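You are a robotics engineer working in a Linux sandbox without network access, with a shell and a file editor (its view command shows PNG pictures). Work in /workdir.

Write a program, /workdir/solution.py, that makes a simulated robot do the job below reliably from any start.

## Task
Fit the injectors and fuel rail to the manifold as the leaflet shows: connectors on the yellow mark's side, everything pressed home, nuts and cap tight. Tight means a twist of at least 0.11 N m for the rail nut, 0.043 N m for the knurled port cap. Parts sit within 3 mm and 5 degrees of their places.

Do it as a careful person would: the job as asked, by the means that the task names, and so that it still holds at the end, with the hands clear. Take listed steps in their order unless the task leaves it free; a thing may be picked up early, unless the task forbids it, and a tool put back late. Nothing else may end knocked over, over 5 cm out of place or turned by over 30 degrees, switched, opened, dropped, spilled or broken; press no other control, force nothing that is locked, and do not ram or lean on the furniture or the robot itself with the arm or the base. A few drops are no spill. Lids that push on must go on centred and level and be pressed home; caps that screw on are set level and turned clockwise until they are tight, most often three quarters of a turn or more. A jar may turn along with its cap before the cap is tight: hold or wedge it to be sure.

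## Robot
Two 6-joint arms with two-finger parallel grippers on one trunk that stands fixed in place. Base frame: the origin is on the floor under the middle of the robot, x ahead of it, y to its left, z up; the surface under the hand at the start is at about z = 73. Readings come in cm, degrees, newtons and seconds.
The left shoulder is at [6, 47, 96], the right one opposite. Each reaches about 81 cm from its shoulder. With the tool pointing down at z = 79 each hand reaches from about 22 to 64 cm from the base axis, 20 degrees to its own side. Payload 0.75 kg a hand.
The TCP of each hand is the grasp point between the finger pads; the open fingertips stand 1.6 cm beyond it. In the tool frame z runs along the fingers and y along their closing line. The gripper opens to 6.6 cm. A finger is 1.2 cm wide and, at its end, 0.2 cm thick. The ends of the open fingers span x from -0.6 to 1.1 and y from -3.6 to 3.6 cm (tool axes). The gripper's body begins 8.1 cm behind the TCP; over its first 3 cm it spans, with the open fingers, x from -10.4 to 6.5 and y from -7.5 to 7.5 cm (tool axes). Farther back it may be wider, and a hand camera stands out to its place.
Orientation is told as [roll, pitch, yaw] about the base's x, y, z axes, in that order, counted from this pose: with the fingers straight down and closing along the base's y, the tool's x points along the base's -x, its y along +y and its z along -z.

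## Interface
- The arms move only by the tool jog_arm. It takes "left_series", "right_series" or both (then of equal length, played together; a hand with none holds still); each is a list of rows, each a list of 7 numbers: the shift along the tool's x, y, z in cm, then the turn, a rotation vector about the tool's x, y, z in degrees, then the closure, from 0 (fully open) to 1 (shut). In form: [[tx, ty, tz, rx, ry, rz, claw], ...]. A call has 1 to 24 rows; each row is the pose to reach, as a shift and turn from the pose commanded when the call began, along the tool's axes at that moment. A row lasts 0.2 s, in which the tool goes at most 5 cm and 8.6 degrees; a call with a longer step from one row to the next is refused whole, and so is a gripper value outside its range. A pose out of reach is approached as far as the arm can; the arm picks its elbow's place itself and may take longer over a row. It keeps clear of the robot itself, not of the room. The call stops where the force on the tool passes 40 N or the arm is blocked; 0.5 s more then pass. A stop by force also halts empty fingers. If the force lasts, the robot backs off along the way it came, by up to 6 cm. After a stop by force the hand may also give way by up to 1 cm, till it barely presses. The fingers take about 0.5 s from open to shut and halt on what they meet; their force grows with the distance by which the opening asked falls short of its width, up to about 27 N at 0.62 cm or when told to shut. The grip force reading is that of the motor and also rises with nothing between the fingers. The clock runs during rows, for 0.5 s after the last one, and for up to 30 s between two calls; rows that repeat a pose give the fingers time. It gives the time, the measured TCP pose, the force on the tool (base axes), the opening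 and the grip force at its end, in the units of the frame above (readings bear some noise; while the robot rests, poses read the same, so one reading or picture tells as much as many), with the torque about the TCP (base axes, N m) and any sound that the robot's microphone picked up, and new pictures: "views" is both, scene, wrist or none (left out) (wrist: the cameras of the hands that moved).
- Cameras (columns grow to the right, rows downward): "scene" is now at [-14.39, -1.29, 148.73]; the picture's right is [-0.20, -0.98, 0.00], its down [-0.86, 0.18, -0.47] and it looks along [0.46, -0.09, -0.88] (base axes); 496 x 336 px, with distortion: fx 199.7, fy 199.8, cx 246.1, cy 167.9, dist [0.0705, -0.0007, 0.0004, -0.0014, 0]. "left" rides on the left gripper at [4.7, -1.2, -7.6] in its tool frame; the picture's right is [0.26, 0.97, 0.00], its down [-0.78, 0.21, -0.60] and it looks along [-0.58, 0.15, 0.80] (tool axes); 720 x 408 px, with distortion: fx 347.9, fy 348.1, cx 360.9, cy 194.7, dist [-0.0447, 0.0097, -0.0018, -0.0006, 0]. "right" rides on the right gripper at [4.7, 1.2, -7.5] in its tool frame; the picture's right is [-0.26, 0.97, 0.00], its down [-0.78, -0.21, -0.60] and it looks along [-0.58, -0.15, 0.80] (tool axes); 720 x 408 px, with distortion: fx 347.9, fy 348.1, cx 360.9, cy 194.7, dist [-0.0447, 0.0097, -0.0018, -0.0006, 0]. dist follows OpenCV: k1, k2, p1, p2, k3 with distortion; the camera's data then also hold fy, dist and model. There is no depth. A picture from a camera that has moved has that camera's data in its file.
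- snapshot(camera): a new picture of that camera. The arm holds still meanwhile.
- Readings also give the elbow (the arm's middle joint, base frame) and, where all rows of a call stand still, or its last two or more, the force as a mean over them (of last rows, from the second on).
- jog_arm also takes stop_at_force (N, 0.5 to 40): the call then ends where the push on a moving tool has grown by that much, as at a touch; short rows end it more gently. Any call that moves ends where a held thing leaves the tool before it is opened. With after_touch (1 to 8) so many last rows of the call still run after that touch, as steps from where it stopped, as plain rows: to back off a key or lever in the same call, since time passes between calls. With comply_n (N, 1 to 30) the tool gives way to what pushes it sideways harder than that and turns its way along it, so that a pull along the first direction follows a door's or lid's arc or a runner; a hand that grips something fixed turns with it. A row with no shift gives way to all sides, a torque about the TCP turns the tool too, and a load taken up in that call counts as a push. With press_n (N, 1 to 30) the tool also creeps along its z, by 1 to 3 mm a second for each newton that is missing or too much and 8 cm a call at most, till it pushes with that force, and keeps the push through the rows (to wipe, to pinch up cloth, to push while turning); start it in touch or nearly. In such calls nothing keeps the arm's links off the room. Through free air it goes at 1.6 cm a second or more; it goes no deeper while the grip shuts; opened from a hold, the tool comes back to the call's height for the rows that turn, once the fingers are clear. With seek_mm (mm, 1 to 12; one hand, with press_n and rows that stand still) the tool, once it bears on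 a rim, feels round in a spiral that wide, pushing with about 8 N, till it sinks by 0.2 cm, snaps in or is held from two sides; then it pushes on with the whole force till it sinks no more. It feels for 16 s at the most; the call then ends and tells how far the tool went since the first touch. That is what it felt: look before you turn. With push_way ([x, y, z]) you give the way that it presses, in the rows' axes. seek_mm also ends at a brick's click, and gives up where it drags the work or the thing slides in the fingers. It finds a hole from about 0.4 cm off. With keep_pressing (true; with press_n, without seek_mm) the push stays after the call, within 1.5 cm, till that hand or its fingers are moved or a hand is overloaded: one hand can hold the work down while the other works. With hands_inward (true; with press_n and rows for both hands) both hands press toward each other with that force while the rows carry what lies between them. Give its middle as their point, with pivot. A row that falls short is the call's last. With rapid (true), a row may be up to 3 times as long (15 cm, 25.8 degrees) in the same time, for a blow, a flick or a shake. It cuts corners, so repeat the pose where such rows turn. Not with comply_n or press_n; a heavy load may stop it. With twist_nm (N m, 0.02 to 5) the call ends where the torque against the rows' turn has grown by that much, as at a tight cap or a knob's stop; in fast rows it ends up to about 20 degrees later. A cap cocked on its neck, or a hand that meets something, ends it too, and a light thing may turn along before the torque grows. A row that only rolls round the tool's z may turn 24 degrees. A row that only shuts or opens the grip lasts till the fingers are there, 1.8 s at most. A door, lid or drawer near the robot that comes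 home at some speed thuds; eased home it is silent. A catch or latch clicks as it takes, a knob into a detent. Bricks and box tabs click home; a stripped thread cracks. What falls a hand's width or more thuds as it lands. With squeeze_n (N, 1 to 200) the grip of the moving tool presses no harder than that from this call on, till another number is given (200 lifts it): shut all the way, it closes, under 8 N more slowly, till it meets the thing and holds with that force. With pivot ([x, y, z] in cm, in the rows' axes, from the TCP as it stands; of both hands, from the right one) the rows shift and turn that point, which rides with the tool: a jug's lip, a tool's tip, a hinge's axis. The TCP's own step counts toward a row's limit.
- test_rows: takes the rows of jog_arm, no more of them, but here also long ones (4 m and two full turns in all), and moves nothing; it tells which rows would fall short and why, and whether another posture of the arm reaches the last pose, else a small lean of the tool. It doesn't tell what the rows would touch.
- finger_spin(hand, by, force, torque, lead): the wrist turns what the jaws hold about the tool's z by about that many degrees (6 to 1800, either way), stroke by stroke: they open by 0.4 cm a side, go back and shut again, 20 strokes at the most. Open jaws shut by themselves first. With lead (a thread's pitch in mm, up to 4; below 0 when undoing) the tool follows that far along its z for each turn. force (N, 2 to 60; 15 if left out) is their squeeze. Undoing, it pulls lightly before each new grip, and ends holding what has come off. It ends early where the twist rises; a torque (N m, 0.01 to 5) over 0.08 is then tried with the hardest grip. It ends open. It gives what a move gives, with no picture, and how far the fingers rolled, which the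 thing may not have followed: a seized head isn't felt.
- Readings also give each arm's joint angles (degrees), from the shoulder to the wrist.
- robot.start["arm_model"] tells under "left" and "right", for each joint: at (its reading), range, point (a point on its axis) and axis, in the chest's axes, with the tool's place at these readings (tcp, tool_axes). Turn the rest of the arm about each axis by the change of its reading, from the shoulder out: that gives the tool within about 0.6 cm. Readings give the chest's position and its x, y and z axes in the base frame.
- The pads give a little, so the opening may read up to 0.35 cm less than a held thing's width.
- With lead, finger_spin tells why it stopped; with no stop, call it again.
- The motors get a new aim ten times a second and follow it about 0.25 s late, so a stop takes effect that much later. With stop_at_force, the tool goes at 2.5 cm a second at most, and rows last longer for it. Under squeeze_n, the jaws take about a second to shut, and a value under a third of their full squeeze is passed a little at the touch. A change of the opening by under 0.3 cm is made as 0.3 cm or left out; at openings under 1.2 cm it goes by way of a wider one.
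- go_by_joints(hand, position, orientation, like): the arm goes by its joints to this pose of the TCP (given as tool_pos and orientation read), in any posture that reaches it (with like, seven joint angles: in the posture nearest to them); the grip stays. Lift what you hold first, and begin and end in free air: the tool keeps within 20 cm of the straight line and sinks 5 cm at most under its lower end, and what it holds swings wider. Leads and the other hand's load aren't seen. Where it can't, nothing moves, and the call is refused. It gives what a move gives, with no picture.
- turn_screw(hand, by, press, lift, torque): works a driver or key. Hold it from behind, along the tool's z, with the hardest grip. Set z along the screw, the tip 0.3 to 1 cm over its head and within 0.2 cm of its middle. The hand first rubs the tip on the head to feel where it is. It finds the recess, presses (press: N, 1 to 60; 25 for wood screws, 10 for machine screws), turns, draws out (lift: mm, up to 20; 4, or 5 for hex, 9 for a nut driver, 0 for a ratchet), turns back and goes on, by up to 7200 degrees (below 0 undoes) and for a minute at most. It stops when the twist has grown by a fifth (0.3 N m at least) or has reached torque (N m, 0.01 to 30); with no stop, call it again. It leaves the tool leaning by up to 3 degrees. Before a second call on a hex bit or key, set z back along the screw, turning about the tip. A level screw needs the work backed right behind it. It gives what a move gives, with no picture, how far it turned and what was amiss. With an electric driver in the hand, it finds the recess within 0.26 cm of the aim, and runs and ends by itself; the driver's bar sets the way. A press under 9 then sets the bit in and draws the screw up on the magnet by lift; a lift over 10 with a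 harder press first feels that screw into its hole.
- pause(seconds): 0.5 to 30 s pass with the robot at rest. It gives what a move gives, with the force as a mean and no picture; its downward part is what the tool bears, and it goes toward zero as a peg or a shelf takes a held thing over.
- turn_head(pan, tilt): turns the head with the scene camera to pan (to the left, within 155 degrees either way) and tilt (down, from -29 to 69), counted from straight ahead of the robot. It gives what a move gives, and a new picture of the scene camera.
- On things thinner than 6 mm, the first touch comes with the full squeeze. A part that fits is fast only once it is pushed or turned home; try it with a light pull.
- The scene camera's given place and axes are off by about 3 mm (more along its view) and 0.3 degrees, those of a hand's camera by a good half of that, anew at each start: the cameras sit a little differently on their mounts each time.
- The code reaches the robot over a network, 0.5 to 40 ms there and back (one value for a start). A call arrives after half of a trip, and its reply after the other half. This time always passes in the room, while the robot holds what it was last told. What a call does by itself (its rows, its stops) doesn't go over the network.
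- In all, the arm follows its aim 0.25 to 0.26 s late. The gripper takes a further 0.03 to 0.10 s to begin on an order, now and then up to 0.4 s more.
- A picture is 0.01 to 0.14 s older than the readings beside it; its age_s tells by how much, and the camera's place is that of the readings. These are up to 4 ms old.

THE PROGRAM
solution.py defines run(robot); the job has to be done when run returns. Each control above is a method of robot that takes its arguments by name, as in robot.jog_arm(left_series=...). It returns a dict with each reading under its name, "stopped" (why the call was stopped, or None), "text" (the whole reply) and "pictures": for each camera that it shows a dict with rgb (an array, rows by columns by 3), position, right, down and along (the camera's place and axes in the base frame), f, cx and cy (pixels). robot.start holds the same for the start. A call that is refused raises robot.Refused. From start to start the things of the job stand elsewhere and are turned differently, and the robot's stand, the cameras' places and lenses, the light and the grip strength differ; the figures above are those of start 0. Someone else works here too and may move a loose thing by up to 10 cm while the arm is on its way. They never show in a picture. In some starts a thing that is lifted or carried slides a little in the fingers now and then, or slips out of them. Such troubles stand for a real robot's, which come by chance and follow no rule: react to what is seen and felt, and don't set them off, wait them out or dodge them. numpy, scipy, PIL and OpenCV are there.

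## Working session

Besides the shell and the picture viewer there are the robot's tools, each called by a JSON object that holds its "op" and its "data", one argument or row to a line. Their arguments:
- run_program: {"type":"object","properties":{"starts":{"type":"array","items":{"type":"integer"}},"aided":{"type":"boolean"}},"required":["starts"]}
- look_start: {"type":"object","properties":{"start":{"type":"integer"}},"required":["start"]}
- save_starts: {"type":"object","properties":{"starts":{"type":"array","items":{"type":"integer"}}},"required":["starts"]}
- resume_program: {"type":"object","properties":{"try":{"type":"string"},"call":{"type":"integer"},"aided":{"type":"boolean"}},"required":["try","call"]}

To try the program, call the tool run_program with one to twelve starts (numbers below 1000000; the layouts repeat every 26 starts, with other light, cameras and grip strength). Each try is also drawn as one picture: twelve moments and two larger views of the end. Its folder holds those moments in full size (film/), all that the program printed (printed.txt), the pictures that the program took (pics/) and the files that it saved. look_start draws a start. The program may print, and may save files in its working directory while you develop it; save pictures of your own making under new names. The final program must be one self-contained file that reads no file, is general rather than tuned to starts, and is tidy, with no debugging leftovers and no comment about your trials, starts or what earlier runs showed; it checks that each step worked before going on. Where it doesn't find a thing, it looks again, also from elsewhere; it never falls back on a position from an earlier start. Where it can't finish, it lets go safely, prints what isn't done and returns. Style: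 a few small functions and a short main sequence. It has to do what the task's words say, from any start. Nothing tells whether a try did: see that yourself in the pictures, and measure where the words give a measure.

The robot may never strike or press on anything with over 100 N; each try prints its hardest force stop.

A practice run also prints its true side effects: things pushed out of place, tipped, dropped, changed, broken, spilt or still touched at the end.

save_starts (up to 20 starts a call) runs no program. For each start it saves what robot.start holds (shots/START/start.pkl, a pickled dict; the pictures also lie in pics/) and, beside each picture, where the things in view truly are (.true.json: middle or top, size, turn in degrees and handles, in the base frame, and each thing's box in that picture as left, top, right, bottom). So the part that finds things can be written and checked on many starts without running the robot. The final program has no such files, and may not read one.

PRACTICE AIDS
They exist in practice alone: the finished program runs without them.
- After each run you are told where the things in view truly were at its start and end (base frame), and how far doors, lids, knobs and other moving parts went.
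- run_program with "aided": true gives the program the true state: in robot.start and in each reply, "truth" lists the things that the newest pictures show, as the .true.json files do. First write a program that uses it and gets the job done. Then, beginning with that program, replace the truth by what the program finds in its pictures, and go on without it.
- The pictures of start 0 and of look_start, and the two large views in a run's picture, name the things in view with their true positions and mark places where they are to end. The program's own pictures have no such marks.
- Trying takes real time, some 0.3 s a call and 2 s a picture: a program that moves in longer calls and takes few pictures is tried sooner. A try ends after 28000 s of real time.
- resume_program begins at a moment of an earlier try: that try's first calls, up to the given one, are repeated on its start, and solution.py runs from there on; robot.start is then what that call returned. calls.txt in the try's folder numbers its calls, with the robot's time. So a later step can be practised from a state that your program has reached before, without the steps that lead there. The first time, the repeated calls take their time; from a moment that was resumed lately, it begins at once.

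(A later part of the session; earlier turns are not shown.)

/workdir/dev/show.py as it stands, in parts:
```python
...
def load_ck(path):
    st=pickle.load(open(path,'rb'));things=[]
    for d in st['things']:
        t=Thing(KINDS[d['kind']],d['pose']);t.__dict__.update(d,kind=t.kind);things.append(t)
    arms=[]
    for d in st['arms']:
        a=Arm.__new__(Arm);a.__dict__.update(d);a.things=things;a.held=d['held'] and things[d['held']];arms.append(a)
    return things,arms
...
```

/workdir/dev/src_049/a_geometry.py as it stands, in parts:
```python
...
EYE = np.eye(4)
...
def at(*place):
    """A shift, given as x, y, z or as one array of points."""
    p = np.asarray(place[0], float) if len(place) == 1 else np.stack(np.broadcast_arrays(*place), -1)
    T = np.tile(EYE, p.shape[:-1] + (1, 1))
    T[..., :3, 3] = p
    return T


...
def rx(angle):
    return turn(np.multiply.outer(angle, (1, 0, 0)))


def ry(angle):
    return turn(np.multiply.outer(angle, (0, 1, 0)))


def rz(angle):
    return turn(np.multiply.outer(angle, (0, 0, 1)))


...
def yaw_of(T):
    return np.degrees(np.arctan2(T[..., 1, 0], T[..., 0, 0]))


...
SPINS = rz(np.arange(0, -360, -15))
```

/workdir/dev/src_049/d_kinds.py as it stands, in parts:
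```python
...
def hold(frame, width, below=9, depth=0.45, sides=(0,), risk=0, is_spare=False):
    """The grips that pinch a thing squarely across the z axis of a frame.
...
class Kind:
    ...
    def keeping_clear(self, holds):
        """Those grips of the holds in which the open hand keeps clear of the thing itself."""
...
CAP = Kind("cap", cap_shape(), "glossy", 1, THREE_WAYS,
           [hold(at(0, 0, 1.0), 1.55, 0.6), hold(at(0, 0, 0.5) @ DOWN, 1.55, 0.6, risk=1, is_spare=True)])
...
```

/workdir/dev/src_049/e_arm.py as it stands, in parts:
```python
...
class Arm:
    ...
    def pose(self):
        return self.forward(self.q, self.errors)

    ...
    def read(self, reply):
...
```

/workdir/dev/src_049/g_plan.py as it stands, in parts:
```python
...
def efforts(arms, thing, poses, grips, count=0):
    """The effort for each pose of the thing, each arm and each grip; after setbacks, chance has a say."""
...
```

{"op": "run_program", "data": {
  "starts": [18,44,70,96,104,105,107,110,113,116,120],
  "aided": true
}}

```text
start 18: the program ran to its end; ended at 3125 s after 1930 calls; force stops 1, the hardest at 40 N; side effects: none; picture: runs/049_start18/film.png
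truly, at the start (base frame, cm): orange injector seal middle [38.9, 15.6, 73.5], turned -135.0 degrees; orange injector seal middle [46.1, 23.9, 73.5], turned -44.0 degrees; orange injector seal middle [44.6, 30.4, 73.5], turned -112.0 degrees; orange injector seal middle [40.8, 3.6, 73.5], turned -154.0 degrees; rail spacer middle [38.4, 8.7, 74.2], turned -156.0 degrees; rail spacer middle [42.5, -20.5, 74.2], turned -100.0 degrees; red fuel rail middle [34.3, -12.4, 75.3], turned -89.0 degrees; tested injector middle [33.9, 33.4, 73.9], turned 158.0 degrees; tested injector middle [31.2, 12.1, 73.9], turned 9.0 degrees; tested injector middle [31.3, 22.9, 73.9], turned 178.0 degrees; tested injector middle [55.9, 18.0, 74.1], turned 82.0 degrees; rail nut middle [53.5, -26.5, 73.5], turned 79.0 degrees; pressure regulator middle [46.0, 36.5, 75.1], turned -150.0 degrees; knurled port cap middle [60.2, -4.3, 73.8], turned -179.0 degrees; drilled board middle [53.0, 32.5, 74.2], turned -90.0 degrees
truly, at the end (base frame, cm): orange injector seal middle [46.5, 4.0, 77.4], turned -51.0 degrees; orange injector seal middle [46.5, 12.0, 77.4], turned -17.0 degrees; rail spacer middle [50.7, 8.0, 83.3], turned -140.0 degrees; red fuel rail middle [48.6, 0.9, 84.2], turned -90.0 degrees; tested injector middle [45.5, -4.0, 79.6], turned -90.0 degrees; tested injector middle [45.5, 12.0, 79.6], turned -90.0 degrees; tested injector middle [45.5, 4.0, 79.6], turned -90.0 degrees; tested injector middle [45.5, -12.0, 79.6], turned -91.0 degrees; rail nut middle [50.7, 8.0, 85.5], turned 37.0 degrees; pressure regulator middle [46.5, -14.3, 87.7], turned 135.0 degrees; knurled port cap middle [46.5, 14.3, 86.3], turned -112.0 degrees
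Trouble: there is no way to get hold of the cap
Trouble: the seal slipped from the fingers
Trouble: the injector slipped from the fingers
Trouble: the injector slipped from the fingers
Trouble: the injector slipped from the fingers
Trouble: the injector slipped from the fingers
Trouble: the injector slipped from the fingers
Trouble: the spacer slipped from the fingers
Trouble: the nut slipped from the fingers
All parts are fitted.

start 44: the program ran to its end; ended at 2819 s after 1817 calls; force stops 0; side effects: none; picture: runs/049_start44/film.png
truly, at the start (base frame, cm): orange injector seal middle [38.8, 15.6, 73.5], turned -135.0 degrees; orange injector seal middle [46.0, 23.9, 73.5], turned -44.0 degrees; orange injector seal middle [44.5, 30.4, 73.5], turned -112.0 degrees; orange injector seal middle [40.8, 3.6, 73.5], turned -154.0 degrees; rail spacer middle [38.4, 8.7, 74.2], turned -156.0 degrees; rail spacer middle [42.5, -20.5, 74.2], turned -100.0 degrees; red fuel rail middle [34.4, -12.4, 75.3], turned -89.0 degrees; tested injector middle [33.9, 33.4, 73.9], turned 158.0 degrees; tested injector middle [31.2, 12.1, 73.9], turned 9.0 degrees; tested injector middle [31.3, 22.9, 73.9], turned 178.0 degrees; tested injector middle [55.8, 18.0, 74.1], turned 82.0 degrees; rail nut middle [59.4, -36.5, 73.5], turned -17.0 degrees; rail nut middle [53.5, -26.5, 73.5], turned 79.0 degrees; pressure regulator middle [46.0, 36.5, 75.1], turned -150.0 degrees; knurled port cap middle [60.2, -4.2, 73.8], turned -179.0 degrees; drilled board middle [53.0, 32.5, 74.2], turned -90.0 degrees
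truly, at the end (base frame, cm): orange injector seal middle [46.5, -12.0, 77.4], turned -111.0 degrees; orange injector seal middle [46.5, -4.0, 77.3], turned -175.0 degrees; rail spacer middle [50.7, 8.0, 83.3], turned 166.0 degrees; rail spacer middle [50.7, -8.0, 83.3], turned -81.0 degrees; red fuel rail middle [48.6, 0.9, 84.2], turned -90.0 degrees; tested injector middle [45.5, 4.0, 79.6], turned -89.0 degrees; tested injector middle [45.5, -12.0, 79.6], turned -91.0 degrees; tested injector middle [45.5, -4.0, 79.6], turned -90.0 degrees; tested injector middle [45.5, 12.0, 79.6], turned -89.0 degrees; rail nut middle [50.7, -8.0, 85.5], turned 64.0 degrees; rail nut middle [50.7, 8.0, 85.5], turned 155.0 degrees; pressure regulator middle [46.4, -14.3, 87.7], turned -27.0 degrees; knurled port cap middle [66.8, 2.8, 73.8], turned 98.0 degrees; drilled board middle [53.0, 32.5, 74.2], turned -90.0 degrees
Trouble: there is no way to get hold of the cap
Trouble: the fingers missed the cap
Trouble: the fingers missed the cap
Trouble: the cap is out of reach
Trouble: the cap is out of reach
Trouble: the cap is out of reach
Trouble: the cap is out of reach
Trouble: the cap is out of reach
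Trouble: the cap is out of reach
Trouble: the cap is out of reach
Trouble: the injector slipped from the fingers
Trouble: the injector slipped from the fingers
Trouble: the rail slipped from the fingers
Trouble: the nut slipped from the fingers
Trouble: the regulator slipped from the fingers
Trouble: the cap is out of reach
Trouble: the cap is out of reach
Trouble: the cap is out of reach
Trouble: the cap is out of reach
Trouble: the cap is out of reach
Trouble: the cap is out of reach
Trouble: the cap is out of reach
Trouble: the cap is out of reach
Trouble: the cap is out of reach
Trouble: the cap is out of reach
Not fitted: cap

start 70: the program ran to its end; ended at 2284 s after 1475 calls; force stops 1, the hardest at 40 N; side effects: none; picture: runs/049_start70/film.png
truly, at the start (base frame, cm): orange injector seal middle [38.8, 15.6, 73.5], turned -135.0 degrees; orange injector seal middle [46.0, 23.9, 73.5], turned -44.0 degrees; orange injector seal middle [44.5, 30.4, 73.5], turned -112.0 degrees; orange injector seal middle [40.8, 3.6, 73.5], turned -154.0 degrees; rail spacer middle [38.4, 8.7, 74.2], turned -156.0 degrees; rail spacer middle [42.5, -20.5, 74.2], turned -100.0 degrees; red fuel rail middle [34.4, -12.4, 75.3], turned -89.0 degrees; tested injector middle [33.9, 33.4, 73.9], turned 158.0 degrees; tested injector middle [31.2, 12.1, 73.9], turned 9.0 degrees; tested injector middle [31.3, 22.9, 73.9], turned 178.0 degrees; tested injector middle [55.8, 18.0, 74.1], turned 82.0 degrees; rail nut middle [59.4, -36.5, 73.5], turned -17.0 degrees; rail nut middle [53.5, -26.5, 73.5], turned 79.0 degrees; pressure regulator middle [46.0, 36.5, 75.1], turned -150.0 degrees; knurled port cap middle [60.2, -4.2, 73.8], turned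 -179.0 degrees; drilled board middle [53.0, 32.5, 74.2], turned -90.0 degrees
truly, at the end (base frame, cm): orange injector seal middle [46.5, 12.0, 77.4], turned 170.0 degrees; red fuel rail middle [48.6, 0.9, 84.2], turned -90.0 degrees; tested injector middle [45.5, -12.0, 79.6], turned -89.0 degrees; tested injector middle [45.5, -4.0, 79.6], turned -92.0 degrees; tested injector middle [45.5, 12.0, 79.6], turned -89.0 degrees; tested injector middle [45.5, 4.0, 79.6], turned -88.0 degrees; rail nut middle [79.4, -32.8, 73.7], turned -84.0 degrees; pressure regulator middle [46.0, 36.5, 75.1], turned -150.0 degrees
Trouble: the right arm was stopped: stopped in row 18 (right hand): the force on the tool passed its limit at 40 N (the readings are from after the stop); the commanded pose is now the measured one
Trouble: there is no way to get hold of the cap
Trouble: the seal slipped from the fingers
Trouble: the nut slipped from the fingers
Trouble: the nut slipped from the fingers
Trouble: the nut is out of reach
Trouble: the nut is out of reach
Trouble: the nut is out of reach
Trouble: the nut is out of reach
Trouble: the nut is out of reach
Trouble: the nut is out of reach
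Trouble: the nut is out of reach
Trouble: the nut is out of reach
Trouble: the nut is out of reach
Trouble: the nut is out of reach
Not fitted: nut, regulator, cap

start 96: the program ran to its end; ended at 2992 s after 1899 calls; force stops 0; side effects: none; picture: runs/049_start96/film.png
truly, at the start (base frame, cm): orange injector seal middle [38.9, 15.6, 73.5], turned -135.0 degrees; orange injector seal middle [46.1, 23.9, 73.5], turned -44.0 degrees; orange injector seal middle [44.6, 30.4, 73.5], turned -112.0 degrees; orange injector seal middle [40.8, 3.6, 73.5], turned -154.0 degrees; rail spacer middle [38.4, 8.7, 74.2], turned -156.0 degrees; rail spacer middle [42.5, -20.5, 74.2], turned -100.0 degrees; red fuel rail middle [34.3, -12.4, 75.3], turned -89.0 degrees; tested injector middle [33.9, 33.4, 73.9], turned 158.0 degrees; tested injector middle [31.2, 12.1, 73.9], turned 9.0 degrees; tested injector middle [31.3, 22.9, 73.9], turned 178.0 degrees; tested injector middle [55.9, 18.0, 74.1], turned 82.0 degrees; rail nut middle [59.4, -36.5, 73.5], turned -17.0 degrees; rail nut middle [53.5, -26.5, 73.5], turned 79.0 degrees; pressure regulator middle [46.0, 36.5, 75.1], turned -150.0 degrees; knurled port cap middle [60.2, -4.3, 73.8], turned -179.0 degrees; drilled board middle [53.0, 32.5, 74.2], turned -90.0 degrees
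truly, at the end (base frame, cm): red fuel rail middle [48.6, 0.9, 84.2], turned -90.0 degrees; tested injector middle [45.5, -12.0, 79.6], turned -90.0 degrees; tested injector middle [45.5, -4.0, 79.6], turned -89.0 degrees; tested injector middle [45.5, 12.0, 79.6], turned -90.0 degrees; tested injector middle [45.5, 4.0, 79.6], turned -89.0 degrees; pressure regulator middle [46.4, -14.3, 87.7], turned 135.0 degrees; knurled port cap middle [67.7, -7.6, 73.8], turned -160.0 degrees; drilled board middle [53.0, 32.5, 74.2], turned -90.0 degrees
Trouble: there is no way to get hold of the cap
Trouble: there is no way to get hold of the cap
Trouble: the fingers missed the cap
Trouble: the cap slipped from the fingers
Trouble: the cap is out of reach
Trouble: the cap is out of reach
Trouble: the cap is out of reach
Trouble: the cap is out of reach
Trouble: the cap is out of reach
Trouble: the cap is out of reach
Trouble: the seal slipped from the fingers
Trouble: the rail slipped from the fingers
Trouble: the nut slipped from the fingers
Trouble: the nut slipped from the fingers
Trouble: the regulator slipped from the fingers
Trouble: the cap is out of reach
Trouble: the cap is out of reach
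Trouble: the cap is out of reach
Trouble: the cap is out of reach
Trouble: the cap is out of reach
Trouble: the cap is out of reach
Trouble: the cap is out of reach
Trouble: the cap is out of reach
Trouble: the cap is out of reach
Trouble: the cap is out of reach
Not fitted: cap

start 104: the program ran to its end; ended at 2807 s after 1755 calls; force stops 0; side effects: none; picture: runs/049_start104/film.png
truly, at the start (base frame, cm): orange injector seal middle [60.0, 28.0, 73.5], turned 131.0 degrees; orange injector seal middle [43.3, 33.1, 73.5], turned -151.0 degrees; orange injector seal middle [33.9, 38.0, 73.5], turned 87.0 degrees; orange injector seal middle [36.6, 25.7, 73.5], turned 62.0 degrees; rail spacer middle [39.1, 0.3, 74.2], turned 111.0 degrees; rail spacer middle [54.2, -47.1, 74.2], turned -170.0 degrees; red fuel rail middle [31.6, -6.9, 75.3], turned -91.0 degrees; tested injector middle [55.3, 13.2, 74.1], turned 17.0 degrees; tested injector middle [33.8, 16.5, 73.9], turned 26.0 degrees; tested injector middle [67.6, 31.3, 73.9], turned 122.0 degrees; tested injector middle [62.8, 41.2, 73.9], turned -62.0 degrees; rail nut middle [60.4, -26.1, 73.5], turned -149.0 degrees; pressure regulator middle [48.0, 16.7, 75.0], turned 168.0 degrees; knurled port cap middle [39.8, -15.3, 73.8], turned 169.0 degrees; drilled board middle [53.0, 27.5, 74.2], turned -90.0 degrees
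truly, at the end (base frame, cm): orange injector seal middle [46.5, 7.0, 77.4], turned 48.0 degrees; orange injector seal middle [46.5, -17.1, 77.4], turned 84.0 degrees; rail spacer middle [50.7, 3.0, 83.3], turned 106.0 degrees; red fuel rail middle [48.6, -4.1, 84.2], turned -90.0 degrees; tested injector middle [45.5, -17.0, 79.6], turned -89.0 degrees; tested injector middle [45.5, -9.0, 79.6], turned -90.0 degrees; tested injector middle [45.5, -1.0, 79.6], turned -90.0 degrees; tested injector middle [45.5, 7.0, 79.6], turned -90.0 degrees; rail nut middle [50.7, 3.0, 85.5], turned -131.0 degrees; pressure regulator middle [46.4, -19.3, 87.7], turned 119.0 degrees; knurled port cap middle [46.5, 9.3, 86.3], turned -43.0 degrees
Trouble: the seal slipped from the fingers
Trouble: the injector slipped from the fingers
Trouble: the injector slipped from the fingers
Trouble: the rail slipped from the fingers
Trouble: the regulator slipped from the fingers
All parts are fitted.

start 105: the program ran to its end; ended at 3213 s after 1996 calls; force stops 0; side effects: none; picture: runs/049_start105/film.png
truly, at the start (base frame, cm): orange injector seal middle [31.7, 22.5, 73.5], turned -142.0 degrees; orange injector seal middle [37.0, 18.9, 73.5], turned -4.0 degrees; orange injector seal middle [62.6, 33.9, 73.5], turned 52.0 degrees; orange injector seal middle [43.2, 47.0, 73.5], turned 120.0 degrees; rail spacer middle [50.8, -35.3, 74.2], turned -143.0 degrees; rail spacer middle [31.6, -24.3, 74.2], turned 178.0 degrees; red fuel rail middle [35.0, -1.1, 75.3], turned 92.0 degrees; tested injector middle [39.2, 35.0, 73.9], turned -4.0 degrees; tested injector middle [62.7, 8.9, 73.9], turned 54.0 degrees; tested injector middle [68.9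, 29.7, 73.9], turned -175.0 degrees; tested injector middle [62.7, 20.3, 73.9], turned 89.0 degrees; pressure regulator middle [45.2, 45.5, 75.1], turned 127.0 degrees; knurled port cap middle [45.9, -18.5, 73.8], turned 14.0 degrees; drilled board middle [53.0, 32.5, 74.2], turned -90.0 degrees
truly, at the end (base frame, cm): orange injector seal middle [46.5, 12.0, 77.4], turned 29.0 degrees; rail spacer middle [50.7, 8.0, 83.3], turned -77.0 degrees; red fuel rail middle [48.7, 0.9, 84.2], turned -90.0 degrees; tested injector middle [45.5, 12.0, 79.6], turned -89.0 degrees; tested injector middle [45.5, -4.0, 79.6], turned -91.0 degrees; tested injector middle [45.5, -12.0, 79.6], turned -90.0 degrees; tested injector middle [45.5, 4.0, 79.6], turned -90.0 degrees; pressure regulator middle [46.5, -14.3, 87.7], turned 111.0 degrees; knurled port cap middle [46.5, 14.3, 86.3], turned 178.0 degrees; drilled board middle [53.0, 32.5, 74.2], turned -90.0 degrees
Trouble: the seal slipped from the fingers
Trouble: the rail slipped from the fingers
Trouble: the nut slipped from the fingers
Trouble: no loose nut was found
Trouble: the regulator slipped from the fingers
Trouble: the cap slipped from the fingers
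All parts are fitted.

start 107: the program ran to its end; ended at 2912 s after 1834 calls; force stops 0; side effects: none; picture: runs/049_start107/film.png
truly, at the start (base frame, cm): orange injector seal middle [31.4, 4.4, 73.5], turned -171.0 degrees; orange injector seal middle [34.4, -4.7, 73.5], turned -1.0 degrees; orange injector seal middle [28.8, 28.5, 73.5], turned -100.0 degrees; orange injector seal middle [28.2, 12.1, 73.5], turned 79.0 degrees; rail spacer middle [33.8, -47.4, 74.2], turned -21.0 degrees; rail spacer middle [51.0, -40.5, 74.2], turned -138.0 degrees; red fuel rail middle [26.7, -15.4, 75.3], turned -95.0 degrees; tested injector middle [42.1, 24.1, 73.9], turned 134.0 degrees; tested injector middle [64.5, 33.3, 73.9], turned -85.0 degrees; tested injector middle [55.7, -13.2, 73.9], turned -7.0 degrees; tested injector middle [53.4, 38.7, 73.9], turned -54.0 degrees; rail nut middle [37.8, -37.7, 73.5], turned 157.0 degrees; rail nut middle [34.7, -12.4, 73.5], turned 120.0 degrees; pressure regulator middle [56.5, -24.5, 75.1], turned 79.0 degrees; knurled port cap middle [27.7, -44.8, 73.8], turned -61.0 degrees; drilled board middle [48.0, 17.5, 74.2], turned -90.0 degrees
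truly, at the end (base frame, cm): orange injector seal middle [41.5, -27.0, 77.4], turned 8.0 degrees; orange injector seal middle [41.5, -19.1, 77.4], turned -154.0 degrees; red fuel rail middle [43.6, -14.1, 84.2], turned -90.0 degrees; tested injector middle [40.5, -11.0, 79.6], turned -90.0 degrees; tested injector middle [40.5, -19.0, 79.6], turned -91.0 degrees; tested injector middle [40.5, -3.0, 79.6], turned -89.0 degrees; tested injector middle [40.5, -27.0, 79.6], turned -92.0 degrees; pressure regulator middle [41.5, -29.3, 87.7], turned -104.0 degrees; knurled port cap middle [41.5, -0.7, 86.3], turned -109.0 degrees
Trouble: the fingers missed the seal
Trouble: the seal slipped from the fingers
Trouble: the spacer slipped from the fingers
Trouble: the regulator slipped from the fingers
Trouble: the cap slipped from the fingers
Trouble: the cap slipped from the fingers
All parts are fitted.

start 110: the program ran to its end; ended at 2752 s after 1705 calls; force stops 3, the hardest at 40 N; side effects: none; picture: runs/049_start110/film.png
truly, at the start (base frame, cm): orange injector seal middle [39.3, 13.4, 73.5], turned -103.0 degrees; orange injector seal middle [61.6, 37.4, 73.5], turned -31.0 degrees; orange injector seal middle [32.3, 21.4, 73.5], turned 105.0 degrees; orange injector seal middle [36.2, 20.2, 73.5], turned 68.0 degrees; rail spacer middle [49.1, -33.7, 74.2], turned 15.0 degrees; rail spacer middle [48.3, -37.9, 74.2], turned -171.0 degrees; red fuel rail middle [34.8, -9.0, 75.3], turned -72.0 degrees; tested injector middle [44.1, 40.8, 73.9], turned 94.0 degrees; tested injector middle [69.1, 18.1, 73.9], turned 107.0 degrees; tested injector middle [35.1, 29.8, 73.9], turned 43.0 degrees; tested injector middle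 [30.9, 15.0, 73.9], turned 150.0 degrees; rail nut middle [38.8, -35.5, 73.5], turned 61.0 degrees; rail nut middle [31.7, -42.5, 73.5], turned -134.0 degrees; pressure regulator middle [38.2, 23.6, 75.1], turned -131.0 degrees; knurled port cap middle [54.2, -19.5, 73.8], turned 89.0 degrees; drilled board middle [48.0, 22.5, 74.2], turned -90.0 degrees
truly, at the end (base frame, cm): orange injector seal middle [41.5, 2.0, 77.4], turned -33.0 degrees; orange injector seal middle [41.5, -22.0, 77.4], turned -69.0 degrees; orange injector seal middle [41.5, -14.0, 77.3], turned 145.0 degrees; orange injector seal middle [41.5, -6.0, 77.3], turned 154.0 degrees; red fuel rail middle [43.6, -9.1, 84.2], turned -90.0 degrees; tested injector middle [40.5, -14.0, 79.6], turned -90.0 degrees; tested injector middle [40.5, -6.0, 79.6], turned -91.0 degrees; tested injector middle [40.5, 2.0, 79.6], turned -92.0 degrees; tested injector middle [40.5, -22.0, 79.6], turned -89.0 degrees; rail nut middle [45.7, -2.0, 85.5], turned 72.0 degrees; pressure regulator middle [41.4, -24.3, 87.7], turned 180.0 degrees; knurled port cap middle [41.5, 4.3, 86.3], turned 32.0 degrees
Trouble: the left arm was stopped: stopped in row 4 (left hand): the force on the tool passed its limit at 40 N (the readings are from after the stop); the commanded pose is now the measured one
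Trouble: the injector slipped from the fingers
Trouble: the rail slipped from the fingers
Trouble: the nut slipped from the fingers
Trouble: the nut slipped from the fingers
Trouble: the cap slipped from the fingers
All parts are fitted.

start 113: the program ran to its end; ended at 3360 s after 2140 calls; force stops 0; side effects: none; picture: runs/049_start113/film.png
truly, at the start (base frame, cm): orange injector seal middle [51.6, 14.1, 73.5], turned 138.0 degrees; orange injector seal middle [52.0, 19.0, 73.5], turned -12.0 degrees; orange injector seal middle [42.4, 11.5, 73.5], turned 117.0 degrees; orange injector seal middle [56.7, 14.3, 73.5], turned 55.0 degrees; rail spacer middle [48.4, -14.8, 74.2], turned -157.0 degrees; rail spacer middle [48.3, -44.2, 74.2], turned -6.0 degrees; red fuel rail middle [42.4, -10.8, 75.3], turned -90.0 degrees; tested injector middle [53.6, 8.1, 73.9], turned 71.0 degrees; tested injector middle [74.3, 27.3, 73.9], turned 146.0 degrees; tested injector middle [50.5, 25.2, 73.9], turned 83.0 degrees; tested injector middle [69.8, 36.1, 73.9], turned 162.0 degrees; rail nut middle [41.5, -38.3, 73.5], turned 122.0 degrees; rail nut middle [62.1, -37.4, 73.5], turned -53.0 degrees; pressure regulator middle [50.0, 37.6, 75.1], turned 168.0 degrees; knurled port cap middle [57.2, -27.9, 73.8], turned -130.0 degrees; drilled board middle [63.0, 22.5, 74.2], turned -90.0 degrees
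truly, at the end (base frame, cm): orange injector seal middle [56.5, 2.0, 77.4], turned -176.0 degrees; rail spacer middle [60.7, -2.0, 83.3], turned -116.0 degrees; red fuel rail middle [58.6, -9.1, 84.2], turned -90.0 degrees; tested injector middle [55.5, -14.0, 79.6], turned -91.0 degrees; tested injector middle [55.5, 2.0, 79.6], turned -91.0 degrees; tested injector middle [55.5, -22.0, 79.6], turned -90.0 degrees; tested injector middle [55.5, -6.0, 79.6], turned -89.0 degrees; rail nut middle [60.7, -2.0, 85.5], turned -124.0 degrees; pressure regulator middle [56.4, -24.3, 87.7], turned 157.0 degrees; knurled port cap middle [56.5, 4.3, 86.3], turned 144.0 degrees
Trouble: the seal slipped from the fingers
Trouble: the injector slipped from the fingers
Trouble: the injector slipped from the fingers
Trouble: the nut slipped from the fingers
Trouble: the cap slipped from the fingers
All parts are fitted.

start 116: the program ran to its end; ended at 1602 s after 946 calls; force stops 0; side effects: none; picture: runs/049_start116/film.png
truly, at the start (base frame, cm): orange injector seal middle [26.8, -2.9, 73.5], turned 178.0 degrees; orange injector seal middle [31.5, 16.6, 73.5], turned -177.0 degrees; orange injector seal middle [66.0, 21.4, 73.5], turned -75.0 degrees; orange injector seal middle [35.9, 17.0, 73.5], turned -18.0 degrees; rail spacer middle [32.7, -58.4, 74.2], turned 179.0 degrees; rail spacer middle [38.7, -46.5, 74.2], turned -66.0 degrees; red fuel rail middle [29.6, -33.7, 75.3], turned -101.0 degrees; tested injector middle [26.2, 4.2, 73.9], turned 3.0 degrees; tested injector middle [42.5, 6.1, 73.9], turned -171.0 degrees; tested injector middle [32.1, -7.8, 73.9], turned -31.0 degrees; tested injector middle [53.7,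 -5.2, 73.9], turned -129.0 degrees; rail nut middle [43.2, -42.9, 73.5], turned -159.0 degrees; rail nut middle [57.9, -25.5, 73.5], turned 84.0 degrees; pressure regulator middle [50.2, 22.9, 75.1], turned -180.0 degrees; drilled board middle [48.0, 7.5, 74.2], turned -90.0 degrees
truly, at the end (base frame, cm): orange injector seal middle [41.5, -21.0, 77.3], turned -98.0 degrees; rail spacer middle [32.7, -58.4, 74.2], turned 179.0 degrees; rail spacer middle [38.7, -46.5, 74.2], turned -66.0 degrees; red fuel rail middle [29.6, -33.7, 75.3], turned -101.0 degrees; tested injector middle [25.9, -5.6, 73.9], turned -168.0 degrees; tested injector middle [44.1, 5.8, 73.9], turned -172.0 degrees; tested injector middle [32.1, -7.8, 73.9], turned -31.0 degrees; tested injector middle [53.7, -5.2, 73.9], turned -129.0 degrees; pressure regulator middle [50.2, 22.9, 75.1], turned -180.0 degrees; knurled port cap middle [49.8, -56.3, 73.8], turned -130.0 degrees
Trouble: the seal slipped from the fingers
Trouble: the right hand is held up
Trouble: the left hand is held up
Trouble: no loose seal was found
Trouble: no loose seal was found
Trouble: no loose seal was found
Trouble: no loose seal was found
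Trouble: no loose seal was found
Trouble: no loose seal was found
Trouble: no loose seal was found
Trouble: no loose seal was found
Not fitted: seal, injector, injector, injector, injector, spacer, spacer, rail, nut, nut, regulator, cap

start 120: the program ran to its end; ended at 2916 s after 1831 calls; force stops 1, the hardest at 40 N; side effects: none; picture: runs/049_start120/film.png
truly, at the start (base frame, cm): orange injector seal middle [35.3, 25.8, 73.5], turned 10.0 degrees; orange injector seal middle [41.4, 14.6, 73.5], turned -172.0 degrees; orange injector seal middle [36.5, 8.6, 73.5], turned -34.0 degrees; orange injector seal middle [35.2, 15.3, 73.5], turned -38.0 degrees; rail spacer middle [24.0, -10.9, 74.2], turned 121.0 degrees; rail spacer middle [31.9, -27.7, 74.2], turned 24.0 degrees; red fuel rail middle [29.7, -4.1, 75.3], turned -90.0 degrees; tested injector middle [35.4, 34.2, 73.9], turned -103.0 degrees; tested injector middle [28.7, 18.8, 73.9], turned 153.0 degrees; tested injector middle [71.1, 29.9, 73.9], turned 132.0 degrees; tested injector middle [26.4, 29.6, 73.9], turned 61.0 degrees; rail nut middle [35.5, -0.2, 73.5], turned 156.0 degrees; pressure regulator middle [39.8, 17.0, 75.0], turned 162.0 degrees; knurled port cap middle [42.8, -24.9, 73.8], turned 28.0 degrees; drilled board middle [48.0, 27.5, 74.2], turned -90.0 degrees; leaflet middle [72.4, -14.1, 86.3], turned -79.0 degrees
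truly, at the end (base frame, cm): orange injector seal middle [41.5, -1.0, 77.4], turned 61.0 degrees; orange injector seal middle [41.5, 7.0, 77.4], turned 149.0 degrees; rail spacer middle [45.7, 2.9, 83.3], turned 110.0 degrees; red fuel rail middle [43.6, -4.2, 84.2], turned -90.0 degrees; tested injector middle [40.5, 7.0, 79.6], turned -89.0 degrees; tested injector middle [40.5, -17.0, 79.6], turned -90.0 degrees; tested injector middle [40.5, -9.0, 79.6], turned -91.0 degrees; tested injector middle [40.5, -1.0, 79.6], turned -91.0 degrees; rail nut middle [45.7, 3.0, 85.5], turned -99.0 degrees; pressure regulator middle [41.5, -19.3, 87.7], turned 23.0 degrees; knurled port cap middle [41.5, 9.3, 86.3], turned 54.0 degrees; drilled board middle [48.0, 27.5, 74.2], turned -90.0 degrees
Trouble: the seal slipped from the fingers
Trouble: the injector slipped from the fingers
Trouble: the spacer slipped from the fingers
Trouble: the nut slipped from the fingers
Trouble: the regulator slipped from the fingers
All parts are fitted.
```

```bash
cd /workdir; for s in 18 44 70 96; do echo == $s; awk '/before nut/{f=1} /before seal/{exit} f' runs/049_start$s/notes.txt | grep -v -e ' settle' -e hover -e CHECKP | cut -c1-165 | awk '{print} /out of reach/{exit}'; done
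```

```text
== 18
[141] inspect cap [0.68] [61.21 -4.52 73.04] 0.29 | true [60.2, -4.3] z [73.0, 74.5] tilt 0 yaw -179 mine-true [ 1.  -0.2 -0. ]
[141] plan drag 300.0 8.0 2.99
[141] fingertip -0.75 [ 32.63  67.94  44.38  39.15  39.42 -22.05]
[141] fingertip -0.35 [ 32.84  67.96  42.6   31.15  40.74 -14.32]
[156] drag [ 3.87 -7.03 -0.87] [-21.2  -9.    5.9] | true [62.9, -8.9] z [73.0, 74.6] tilt 90 yaw -157 mine-true [-1.8  4.4 -0.1]
[157] TROUBLE there is no way to get hold of the cap
[165] inspect cap [0.   0.01 0.01] [59.66 -4.26 73.61] 0.37 | true [62.9, -8.9] z [73.0, 74.6] tilt 90 yaw -157 mine-true [-1.8  4.4 -0.1]
[174] find cap missing 0 [0.4]
[180] inspect cap [0.31] [63.72 -9.09 73.08] 89.95 | true [62.9, -8.9] z [73.0, 74.6] tilt 90 yaw -157 mine-true [ 1.  -0.1  0. ]
[180] plan cap right relay cost 13.66 6.09 pitch 72.31 top False hold w1.55s1.3
[189] shut 1.46 33.1 [0.04 0.17 0.04] [-0.45  0.26  0.01]
== 44
[151] inspect cap [0.68] [60.16 -3.42 72.97] 0.69 | true [60.2, -4.2] z [73.0, 74.5] tilt 0 yaw -179 mine-true [-0.   0.8 -0.1]
[151] plan drag 270.0 12.0 3.13
[151] fingertip -0.8 [ 35.72  67.98  42.26  21.43  36.39 -19.36]
[151] fingertip -0.47 [ 34.01  67.91  42.27  25.64  39.17 -14.08]
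[169] drag [ -0.21 -11.89  -0.85] [ 16.2   7.2 -10.1] | true [60.5, -10.9] z [72.8, 74.8] tilt 90 yaw -171 mine-true [-0.4  7.5 -0.2]
[170] TROUBLE there is no way to get hold of the cap
[179] inspect cap [0. 0. 0.] [59.77 -4.39 73.87] 0.26 | true [60.5, -10.9] z [72.8, 74.8] tilt 90 yaw -171 mine-true [-0.4  7.5 -0.2]
[188] find cap missing 0 [0.43]
[194] inspect cap [0.37] [ 60.51 -10.77  73.74] 89.98 | true [60.5, -10.9] z [72.8, 74.8] tilt 90 yaw -171 mine-true [-0.1  0.8 -0. ]
[194] plan cap right relay cost 13.97 6.78 pitch 56.11 top False hold w1.55s1.5
[206] UNSETTLED [  0.42   0.32 -13.2    0.18 -13.1 ]
[207] width 0.0 1.55
[207] TROUBLE the fingers missed the cap
[216] inspect cap [0.59] [60.6  -7.9  72.98] 179.91 | true [60.6, -8.7] z [73.0, 74.5] tilt 180 yaw -62 mine-true [ 0.   0.8 -0.1]
[216] plan cap right relay cost 14.58 18.78 pitch 137.13 top True hold w1.55s1.5
[227] UNSETTLED [  0.36 -11.6    0.12   0.06]
[228] width 0.0 1.55
[228] TROUBLE the fingers missed the cap
[237] inspect cap [-0. -0. -0.] [61.77 -6.66 73.77] 179.46 | true [66.8, 2.8] z [72.7, 74.9] tilt 90 yaw 98 mine-true [ -6.2 -10.7  -0.1]
[246] find cap missing 0 [ 0.08  0.    0.    0.01  0.    0.09  0.14  0.    0.01 -0.  ]
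[253] inspect cap [0. 0. 0.] [72.68 19.28 73.9 ] 90.0 | true [66.8, 2.8] z [72.7, 74.9] tilt 90 yaw 98 mine-true [ 6.7 16.  -0. ]
[262] find cap missing 0 [0.05 0.   0.4 ]
[269] inspect cap [0.35] [67.53  3.75 73.76] 89.97 | true [66.8, 2.8] z [72.7, 74.9] tilt 90 yaw 98 mine-true [ 0.   0.8 -0. ]
[269] plan drag 120.0 12.0 8.16
[269] fingertip -8.16 [ -36.61   75.02   42.3  -118.46    3.76  128.  ]
[269] fingertip -5.88 [ -35.97   72.51   47.38 -127.3     6.03  140.74]
[269] fingertip -4.84 [-35.2   71.53  47.68 -94.6    6.87 113.24]
[269] TROUBLE the cap is out of reach
== 70
[154] inspect cap [0.62] [60.13 -4.44 73.06] 0.01 | true [60.2, -4.2] z [73.0, 74.5] tilt 0 yaw -179 mine-true [-0.1 -0.2 -0. ]
[154] plan drag 270.0 12.0 3.08
[154] fingertip -0.63 [ 35.64  67.9   42.21  21.06  36.76 -21.04]
[154] fingertip -0.43 [ 35.07  68.    40.83  18.54  40.4  -16.65]
[169]    ! jog_arm stopped in row 18 (right hand): the force on the tool passed its limit at 40 N (the readings are from after the stop); 
[169] TROUBLE the right arm was stopped: stopped in row 18 (right hand): the force on the tool passed its limit at 40 N (the readings are from after the stop); the c
[178] inspect cap [0.62] [60.25 -5.21 73.06] 0.04 | true [60.3, -5.0] z [73.0, 74.5] tilt 0 yaw 180 mine-true [-0.1 -0.2 -0. ]
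[178] plan drag 300.0 8.0 2.99
[178] fingertip -0.46 [ 32.03  67.94  43.81  36.9   41.18 -16.68]
[178] fingertip -0.06 [32.   67.86 42.7  31.15 42.09 -9.5 ]
[195] drag [ 3.83 -6.94 -0.95] [-22.3  -9.    5.4] | true [62.2, -7.6] z [73.0, 74.5] tilt 0 yaw -179 mine-true [-2.1  2.5 -0. ]
[196] TROUBLE there is no way to get hold of the cap
[205] inspect cap [-0. -0. -0.] [60.4  -4.06 73.77] 0.1 | true [62.2, -7.6] z [73.0, 74.5] tilt 0 yaw -179 mine-true [-2.1  2.5 -0. ]
[214] find cap missing 0 [0.45]
[220] inspect cap [0.54] [62.14 -7.74 72.99] 0.02 | true [62.2, -7.6] z [73.0, 74.5] tilt 0 yaw -179 mine-true [-0.1 -0.1 -0.1]
[220] plan cap right relay cost 4.94 5.04 pitch 32.74 top True hold w1.55s0.4
[234] shut 1.51 33.7 [ 0.16 -0.28 -0.02] [ 0.22  0.82 -0.3 ]
[238] travel room -0.05 [1.57 2.03]
== 96
[158] inspect cap [0.59] [59.79 -4.45 73.05] 0.07 | true [60.2, -4.3] z [73.0, 74.5] tilt 0 yaw -179 mine-true [-0.4 -0.2 -0. ]
[158] plan drag 270.0 12.0 3.12
[158] fingertip -0.68 [ 36.01  67.93  42.01  19.5   36.51 -20.88]
[158] fingertip -0.39 [ 34.77  67.97  41.25  20.75  39.77 -14.65]
[172] UNSETTLED [0.09 0.16 0.15 0.14 0.22]
[176] drag [ -0.11 -11.83  -0.95] [ 17.3   7.5 -10.7] | true [60.4, -7.8] z [72.9, 74.7] tilt 90 yaw -172 mine-true [-0.7  3.3 -0.1]
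[177] TROUBLE there is no way to get hold of the cap
[186] inspect cap [0.   0.01 0.01] [59.59 -3.97 73.77] 0.42 | true [60.4, -7.8] z [72.9, 74.7] tilt 90 yaw -172 mine-true [-0.7  3.3 -0.1]
[195] find cap missing 0 [0.4]
[201] inspect cap [0.32] [59.95 -7.86 73.  ] 89.97 | true [60.4, -7.8] z [72.9, 74.7] tilt 90 yaw -172 mine-true [-0.4 -0.1 -0.1]
[201] plan drag 270.0 8.0 13.13
[201] fingertip 0.31 [31.96 67.99 40.06 22.03 46.13  0.58]
[217] drag [-0.15 -7.92 -0.68] [13.7  7.  -9. ] | true [63.3, -10.6] z [73.0, 74.7] tilt 90 yaw 29 mine-true [-3.3  2.7 -0.1]
[218] TROUBLE there is no way to get hold of the cap
[224] inspect cap [ 0. -0.  0.] [59.97 -8.74 74.68] 88.68 | true [63.3, -10.6] z [73.0, 74.7] tilt 90 yaw 29 mine-true [-3.3  2.7 -0.1]
[233] find cap missing 0 [0.35]
[240] inspect cap [0.24 0.23 0.23] [ 62.76 -10.69  73.04] 90.07 | true [63.3, -10.6] z [73.0, 74.7] tilt 90 yaw 29 mine-true [-0.5 -0.1 -0. ]
[240] plan cap right relay cost 12.73 5.57 pitch 84.85 top True hold w1.55s1.0
[253] UNSETTLED [  0.3    0.27 -12.3    0.31   0.17]
[254] width 0.0 1.55
[254] TROUBLE the fingers missed the cap
[263] inspect cap [0.23 0.17 0.23] [63.36 -9.87 74.34] 89.97 | true [64.0, -9.6] z [72.7, 74.9] tilt 90 yaw 24 mine-true [-0.3 -0.1 -0.1]
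[263] plan cap right relay cost 13.61 4.98 pitch 73.31 top False hold w1.55s0.1
[276] shut 1.29 27.8 [-0.01  0.26 -0.11] [-1.21 -0.17  0.13]
[277]    ! jog_arm stopped in row 2 (right hand): the held thing left the tool; 
[277] TROUBLE the cap slipped from the fingers
[286] inspect cap [ 0. -0.  0.] [63.2  -8.23 73.77] 90.18 | true [67.7, -7.6] z [72.7, 74.9] tilt 90 yaw -160 mine-true [-4.4 -1.9  0.2]
[295] find cap missing 0 [ 0.28  0.04  0.18  0.    0.04  0.02 -0.    0.12  0.21  0.28  0.04  0.17  0.    0.01  0.02 -0.    0.13  0.08]
[301] inspect cap [0.37] [67.35 -7.59 73.11] 89.97 | true [67.7, -7.6] z [72.7, 74.9] tilt 90 yaw -160 mine-true [-0.5 -0.1  0. ]
[301] plan drag 210.0 8.0 14.46
[301] fingertip -4.66 [ 32.21  72.29  45.87  89.25   6.43 -97.64]
[301] fingertip -2.61 [32.48 69.96 47.57  2.34  9.34 75.19]
[301] fingertip -1.54 [32.24 68.85 49.57  9.66  9.22 68.68]
[301] TROUBLE the cap is out of reach
```

```bash
cd /workdir; grep -n "def manifold_shape" -A 32 src/b_shapes.py; cat > dev/t121.py <<'E'
exec(open('/workdir/dev/show.py').read().split("if __name__")[0])
things,arms=load_ck(sorted(glob.glob('runs/049_start70/ck_14*.pkl'))[0]);M=things[1].pose
print(M[:3,3],things[2].pose[:3,3],yaw_of(things[2].pose))
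cap=[t for t in things if t.kind is CAP][0];arm=arms[1]
ends=CAP.keeping_clear([hold(at(0,0,0.72)@rz(a)@ry(90)@at(0,0,0.1),1.45,depth=0.4,sides=(90,-90),is_spare=True) for a in (0,180)])
print(len(ends),len(CAP.grips))
xs=(59,60.3,61.5,63,64.5);ys=(-4.5,-6,-7.5,-9,-10.5,-12,-14,-16,-19,-22)
for name,R,G in (('up',EYE,CAP.grips),('down',rx(180),CAP.grips),('axis y (top -y)',rz(10)@rx(90),CAP.grips),('axis y ends',rz(10)@rx(90),ends),('axis 40',rz(-50)@rx(90),CAP.grips),('axis x',ry(90),CAP.grips)):
    print(name)
    for x in xs:
        row=[]
        for y in ys:
            cap.pose=at(x,y,73.75)@R@at(0,0,-0.72)
            row.append(efforts([arm],cap,cap.pose@SPINS,G).min())
        print('  ',x,np.array(row).round(1))
E
python3 dev/t121.py
```

```text
141:def manifold_shape():
142-    s = Shape(0.4)
143-    s.box("grey", (-3.4, -16.33, 0), (11.38, 16.33, 0.75))
144-    s.box("light", (-2.04, -15.55, 0.75), (2.19, 15.55, 2.45))
145-    s.box("yellow", (-2.06, -2.42, 1.6), (-1.08, 2.42, 2.47))
146-    s.cylinder("light", 2.2, -13.4, 13.4, at(9.21, 0, 2.67) @ rx(90))
147-    for port in PORTS:
148-        s.cylinder("light", 1.47, 2.45, PORT_TOP, port)
149-        s.circle(port @ at(0, 0, PORT_TOP), 1.02)
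150-        s.cylinder("light", 1.7, 2.19, 9.21, port @ at(0, 0, 2.33) @ ry(90), rims=())
151-    for stud in STUDS:
152-        s.cylinder("light", 1.2, 0.75, POST_TOP, stud, rims=(1,))
153-        s.cylinder("grey", 0.38, POST_TOP, STUD_TOP, stud)
154-    for x, y in product((-2.42, 10.75), (-15.54, 15.54)):
155-        s.cylinder("light", 0.49, 0.75, 0.98, at(x, y, 0), rims=(1,), flanks=False)
156-    return s
157-
158-
159-def rail_shape():
160-    s = Shape(0.3)
161-    s.box("red", (-1.1, -15.8, 1.4), (1.1, 15.8, RAIL_TOP - 0.3))
162-    s.box("red", (-0.83, -15.55, 1.1), (0.83, 15.55, RAIL_TOP))
163-    for port in PORTS:
164-        s.cylinder("red", 1.05, 0, 1.2, port, rims=(0,))
165-    for stud in STUDS:
166-        s.box("red", (-3.37, -1.2, RAIL_TOP - 0.5), (1.2, 1.2, RAIL_TOP), stud)
167-        s.circle(stud @ at(0, 0, RAIL_TOP), 0.43)
168-    s.cylinder("red", 1.08, RAIL_TOP, 4.5, at(0, -RAIL_END, 0))
169-    s.circle(at(0, -RAIL_END, 4.5), 0.8)
170-    s.cylinder("brass", 0.7, RAIL_TOP, 3.7, at(0, RAIL_END, 0))
171-    s.cylinder("brass", 0.38, 3.7, 4.7, at(0, RAIL_END, 0))
172-    s.cylinder("grey", 0.33, 15.8, 17.55, at(0, 0, 2.3) @ rx(-90))
173-    return s
[46.49 -0.15 72.98] [69.06 -7.96 72.98] -0.9347062666999432
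168 84
up
   59 [ inf  inf  inf  inf  inf  inf 10.5  2.4  0.   0. ]
   60.3 [inf inf inf inf inf inf 1.3 0.1 0.  0. ]
   61.5 [inf inf inf inf inf 3.9 0.3 0.1 0.1 0. ]
   63 [inf inf inf inf 4.2 2.1 0.3 0.2 0.1 0.1]
   64.5 [ inf  inf  inf 11.6  1.8  1.1  0.4  0.3  0.2  0.1]
down
   59 [ inf  inf  inf  inf  inf  inf 11.9  9.7  1.   1. ]
   60.3 [inf inf inf inf inf inf 2.3 1.1 1.  1. ]
   61.5 [inf inf inf inf inf 5.2 1.3 1.1 1.1 1. ]
   63 [inf inf inf inf 5.5 3.4 1.4 1.2 1.1 1.1]
   64.5 [ inf  inf  inf 13.2  2.9  2.2  1.4  1.3  1.2  1.1]
axis y (top -y)
   59 [ inf  inf  inf  inf  inf  inf 12.  10.5  1.9  1.5]
   60.3 [inf inf inf inf inf inf 2.9 2.6 2.1 1.9]
   61.5 [ inf  inf  inf  inf  inf 12.6  4.   3.1  2.5  2. ]
   63 [ inf  inf  inf  inf 14.  12.2 11.7 11.   3.4  2.5]
   64.5 [ inf  inf  inf  inf 14.2 12.9 12.2 11.5 11.   4.1]
axis y ends
   59 [inf inf inf inf inf inf inf inf 0.2 0.1]
   60.3 [ inf  inf  inf  inf  inf  inf  inf 11.8  0.2  0.1]
   61.5 [inf inf inf inf inf inf 4.1 2.4 0.3 0.2]
   63 [inf inf inf inf inf 3.4 1.2 0.7 0.3 0.3]
   64.5 [inf inf inf inf inf inf inf 0.7 0.4 0.4]
axis 40
   59 [ inf  inf  inf  inf  inf  inf 12.   8.8  0.3  0.2]
   60.3 [inf inf inf inf inf inf 9.  0.5 0.3 0.3]
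   61.5 [ inf  inf  inf  inf 14.  12.5  2.8  0.4  0.3  0.3]
   63 [ inf  inf  inf 10.9  9.9  3.6  1.4  0.6  0.4  0.4]
   64.5 [ inf  inf  inf 11.2  1.9  1.3  0.8  0.7  0.6  0.5]
axis x
   59 [ inf  inf  inf  inf 13.8 12.5 11.9  3.1  0.7  0.5]
   60.3 [ inf  inf  inf  inf 12.7  9.7  9.4  3.3  0.8  0.6]
   61.5 [ inf  inf  inf  inf 11.1  3.9  3.6  2.   0.9  0.7]
   63 [ inf  inf  inf  inf 12.2  3.9  3.4  1.7  1.   0.8]
   64.5 [ inf  inf  inf  inf  inf 13.9  4.   3.7  1.1  1. ]
```

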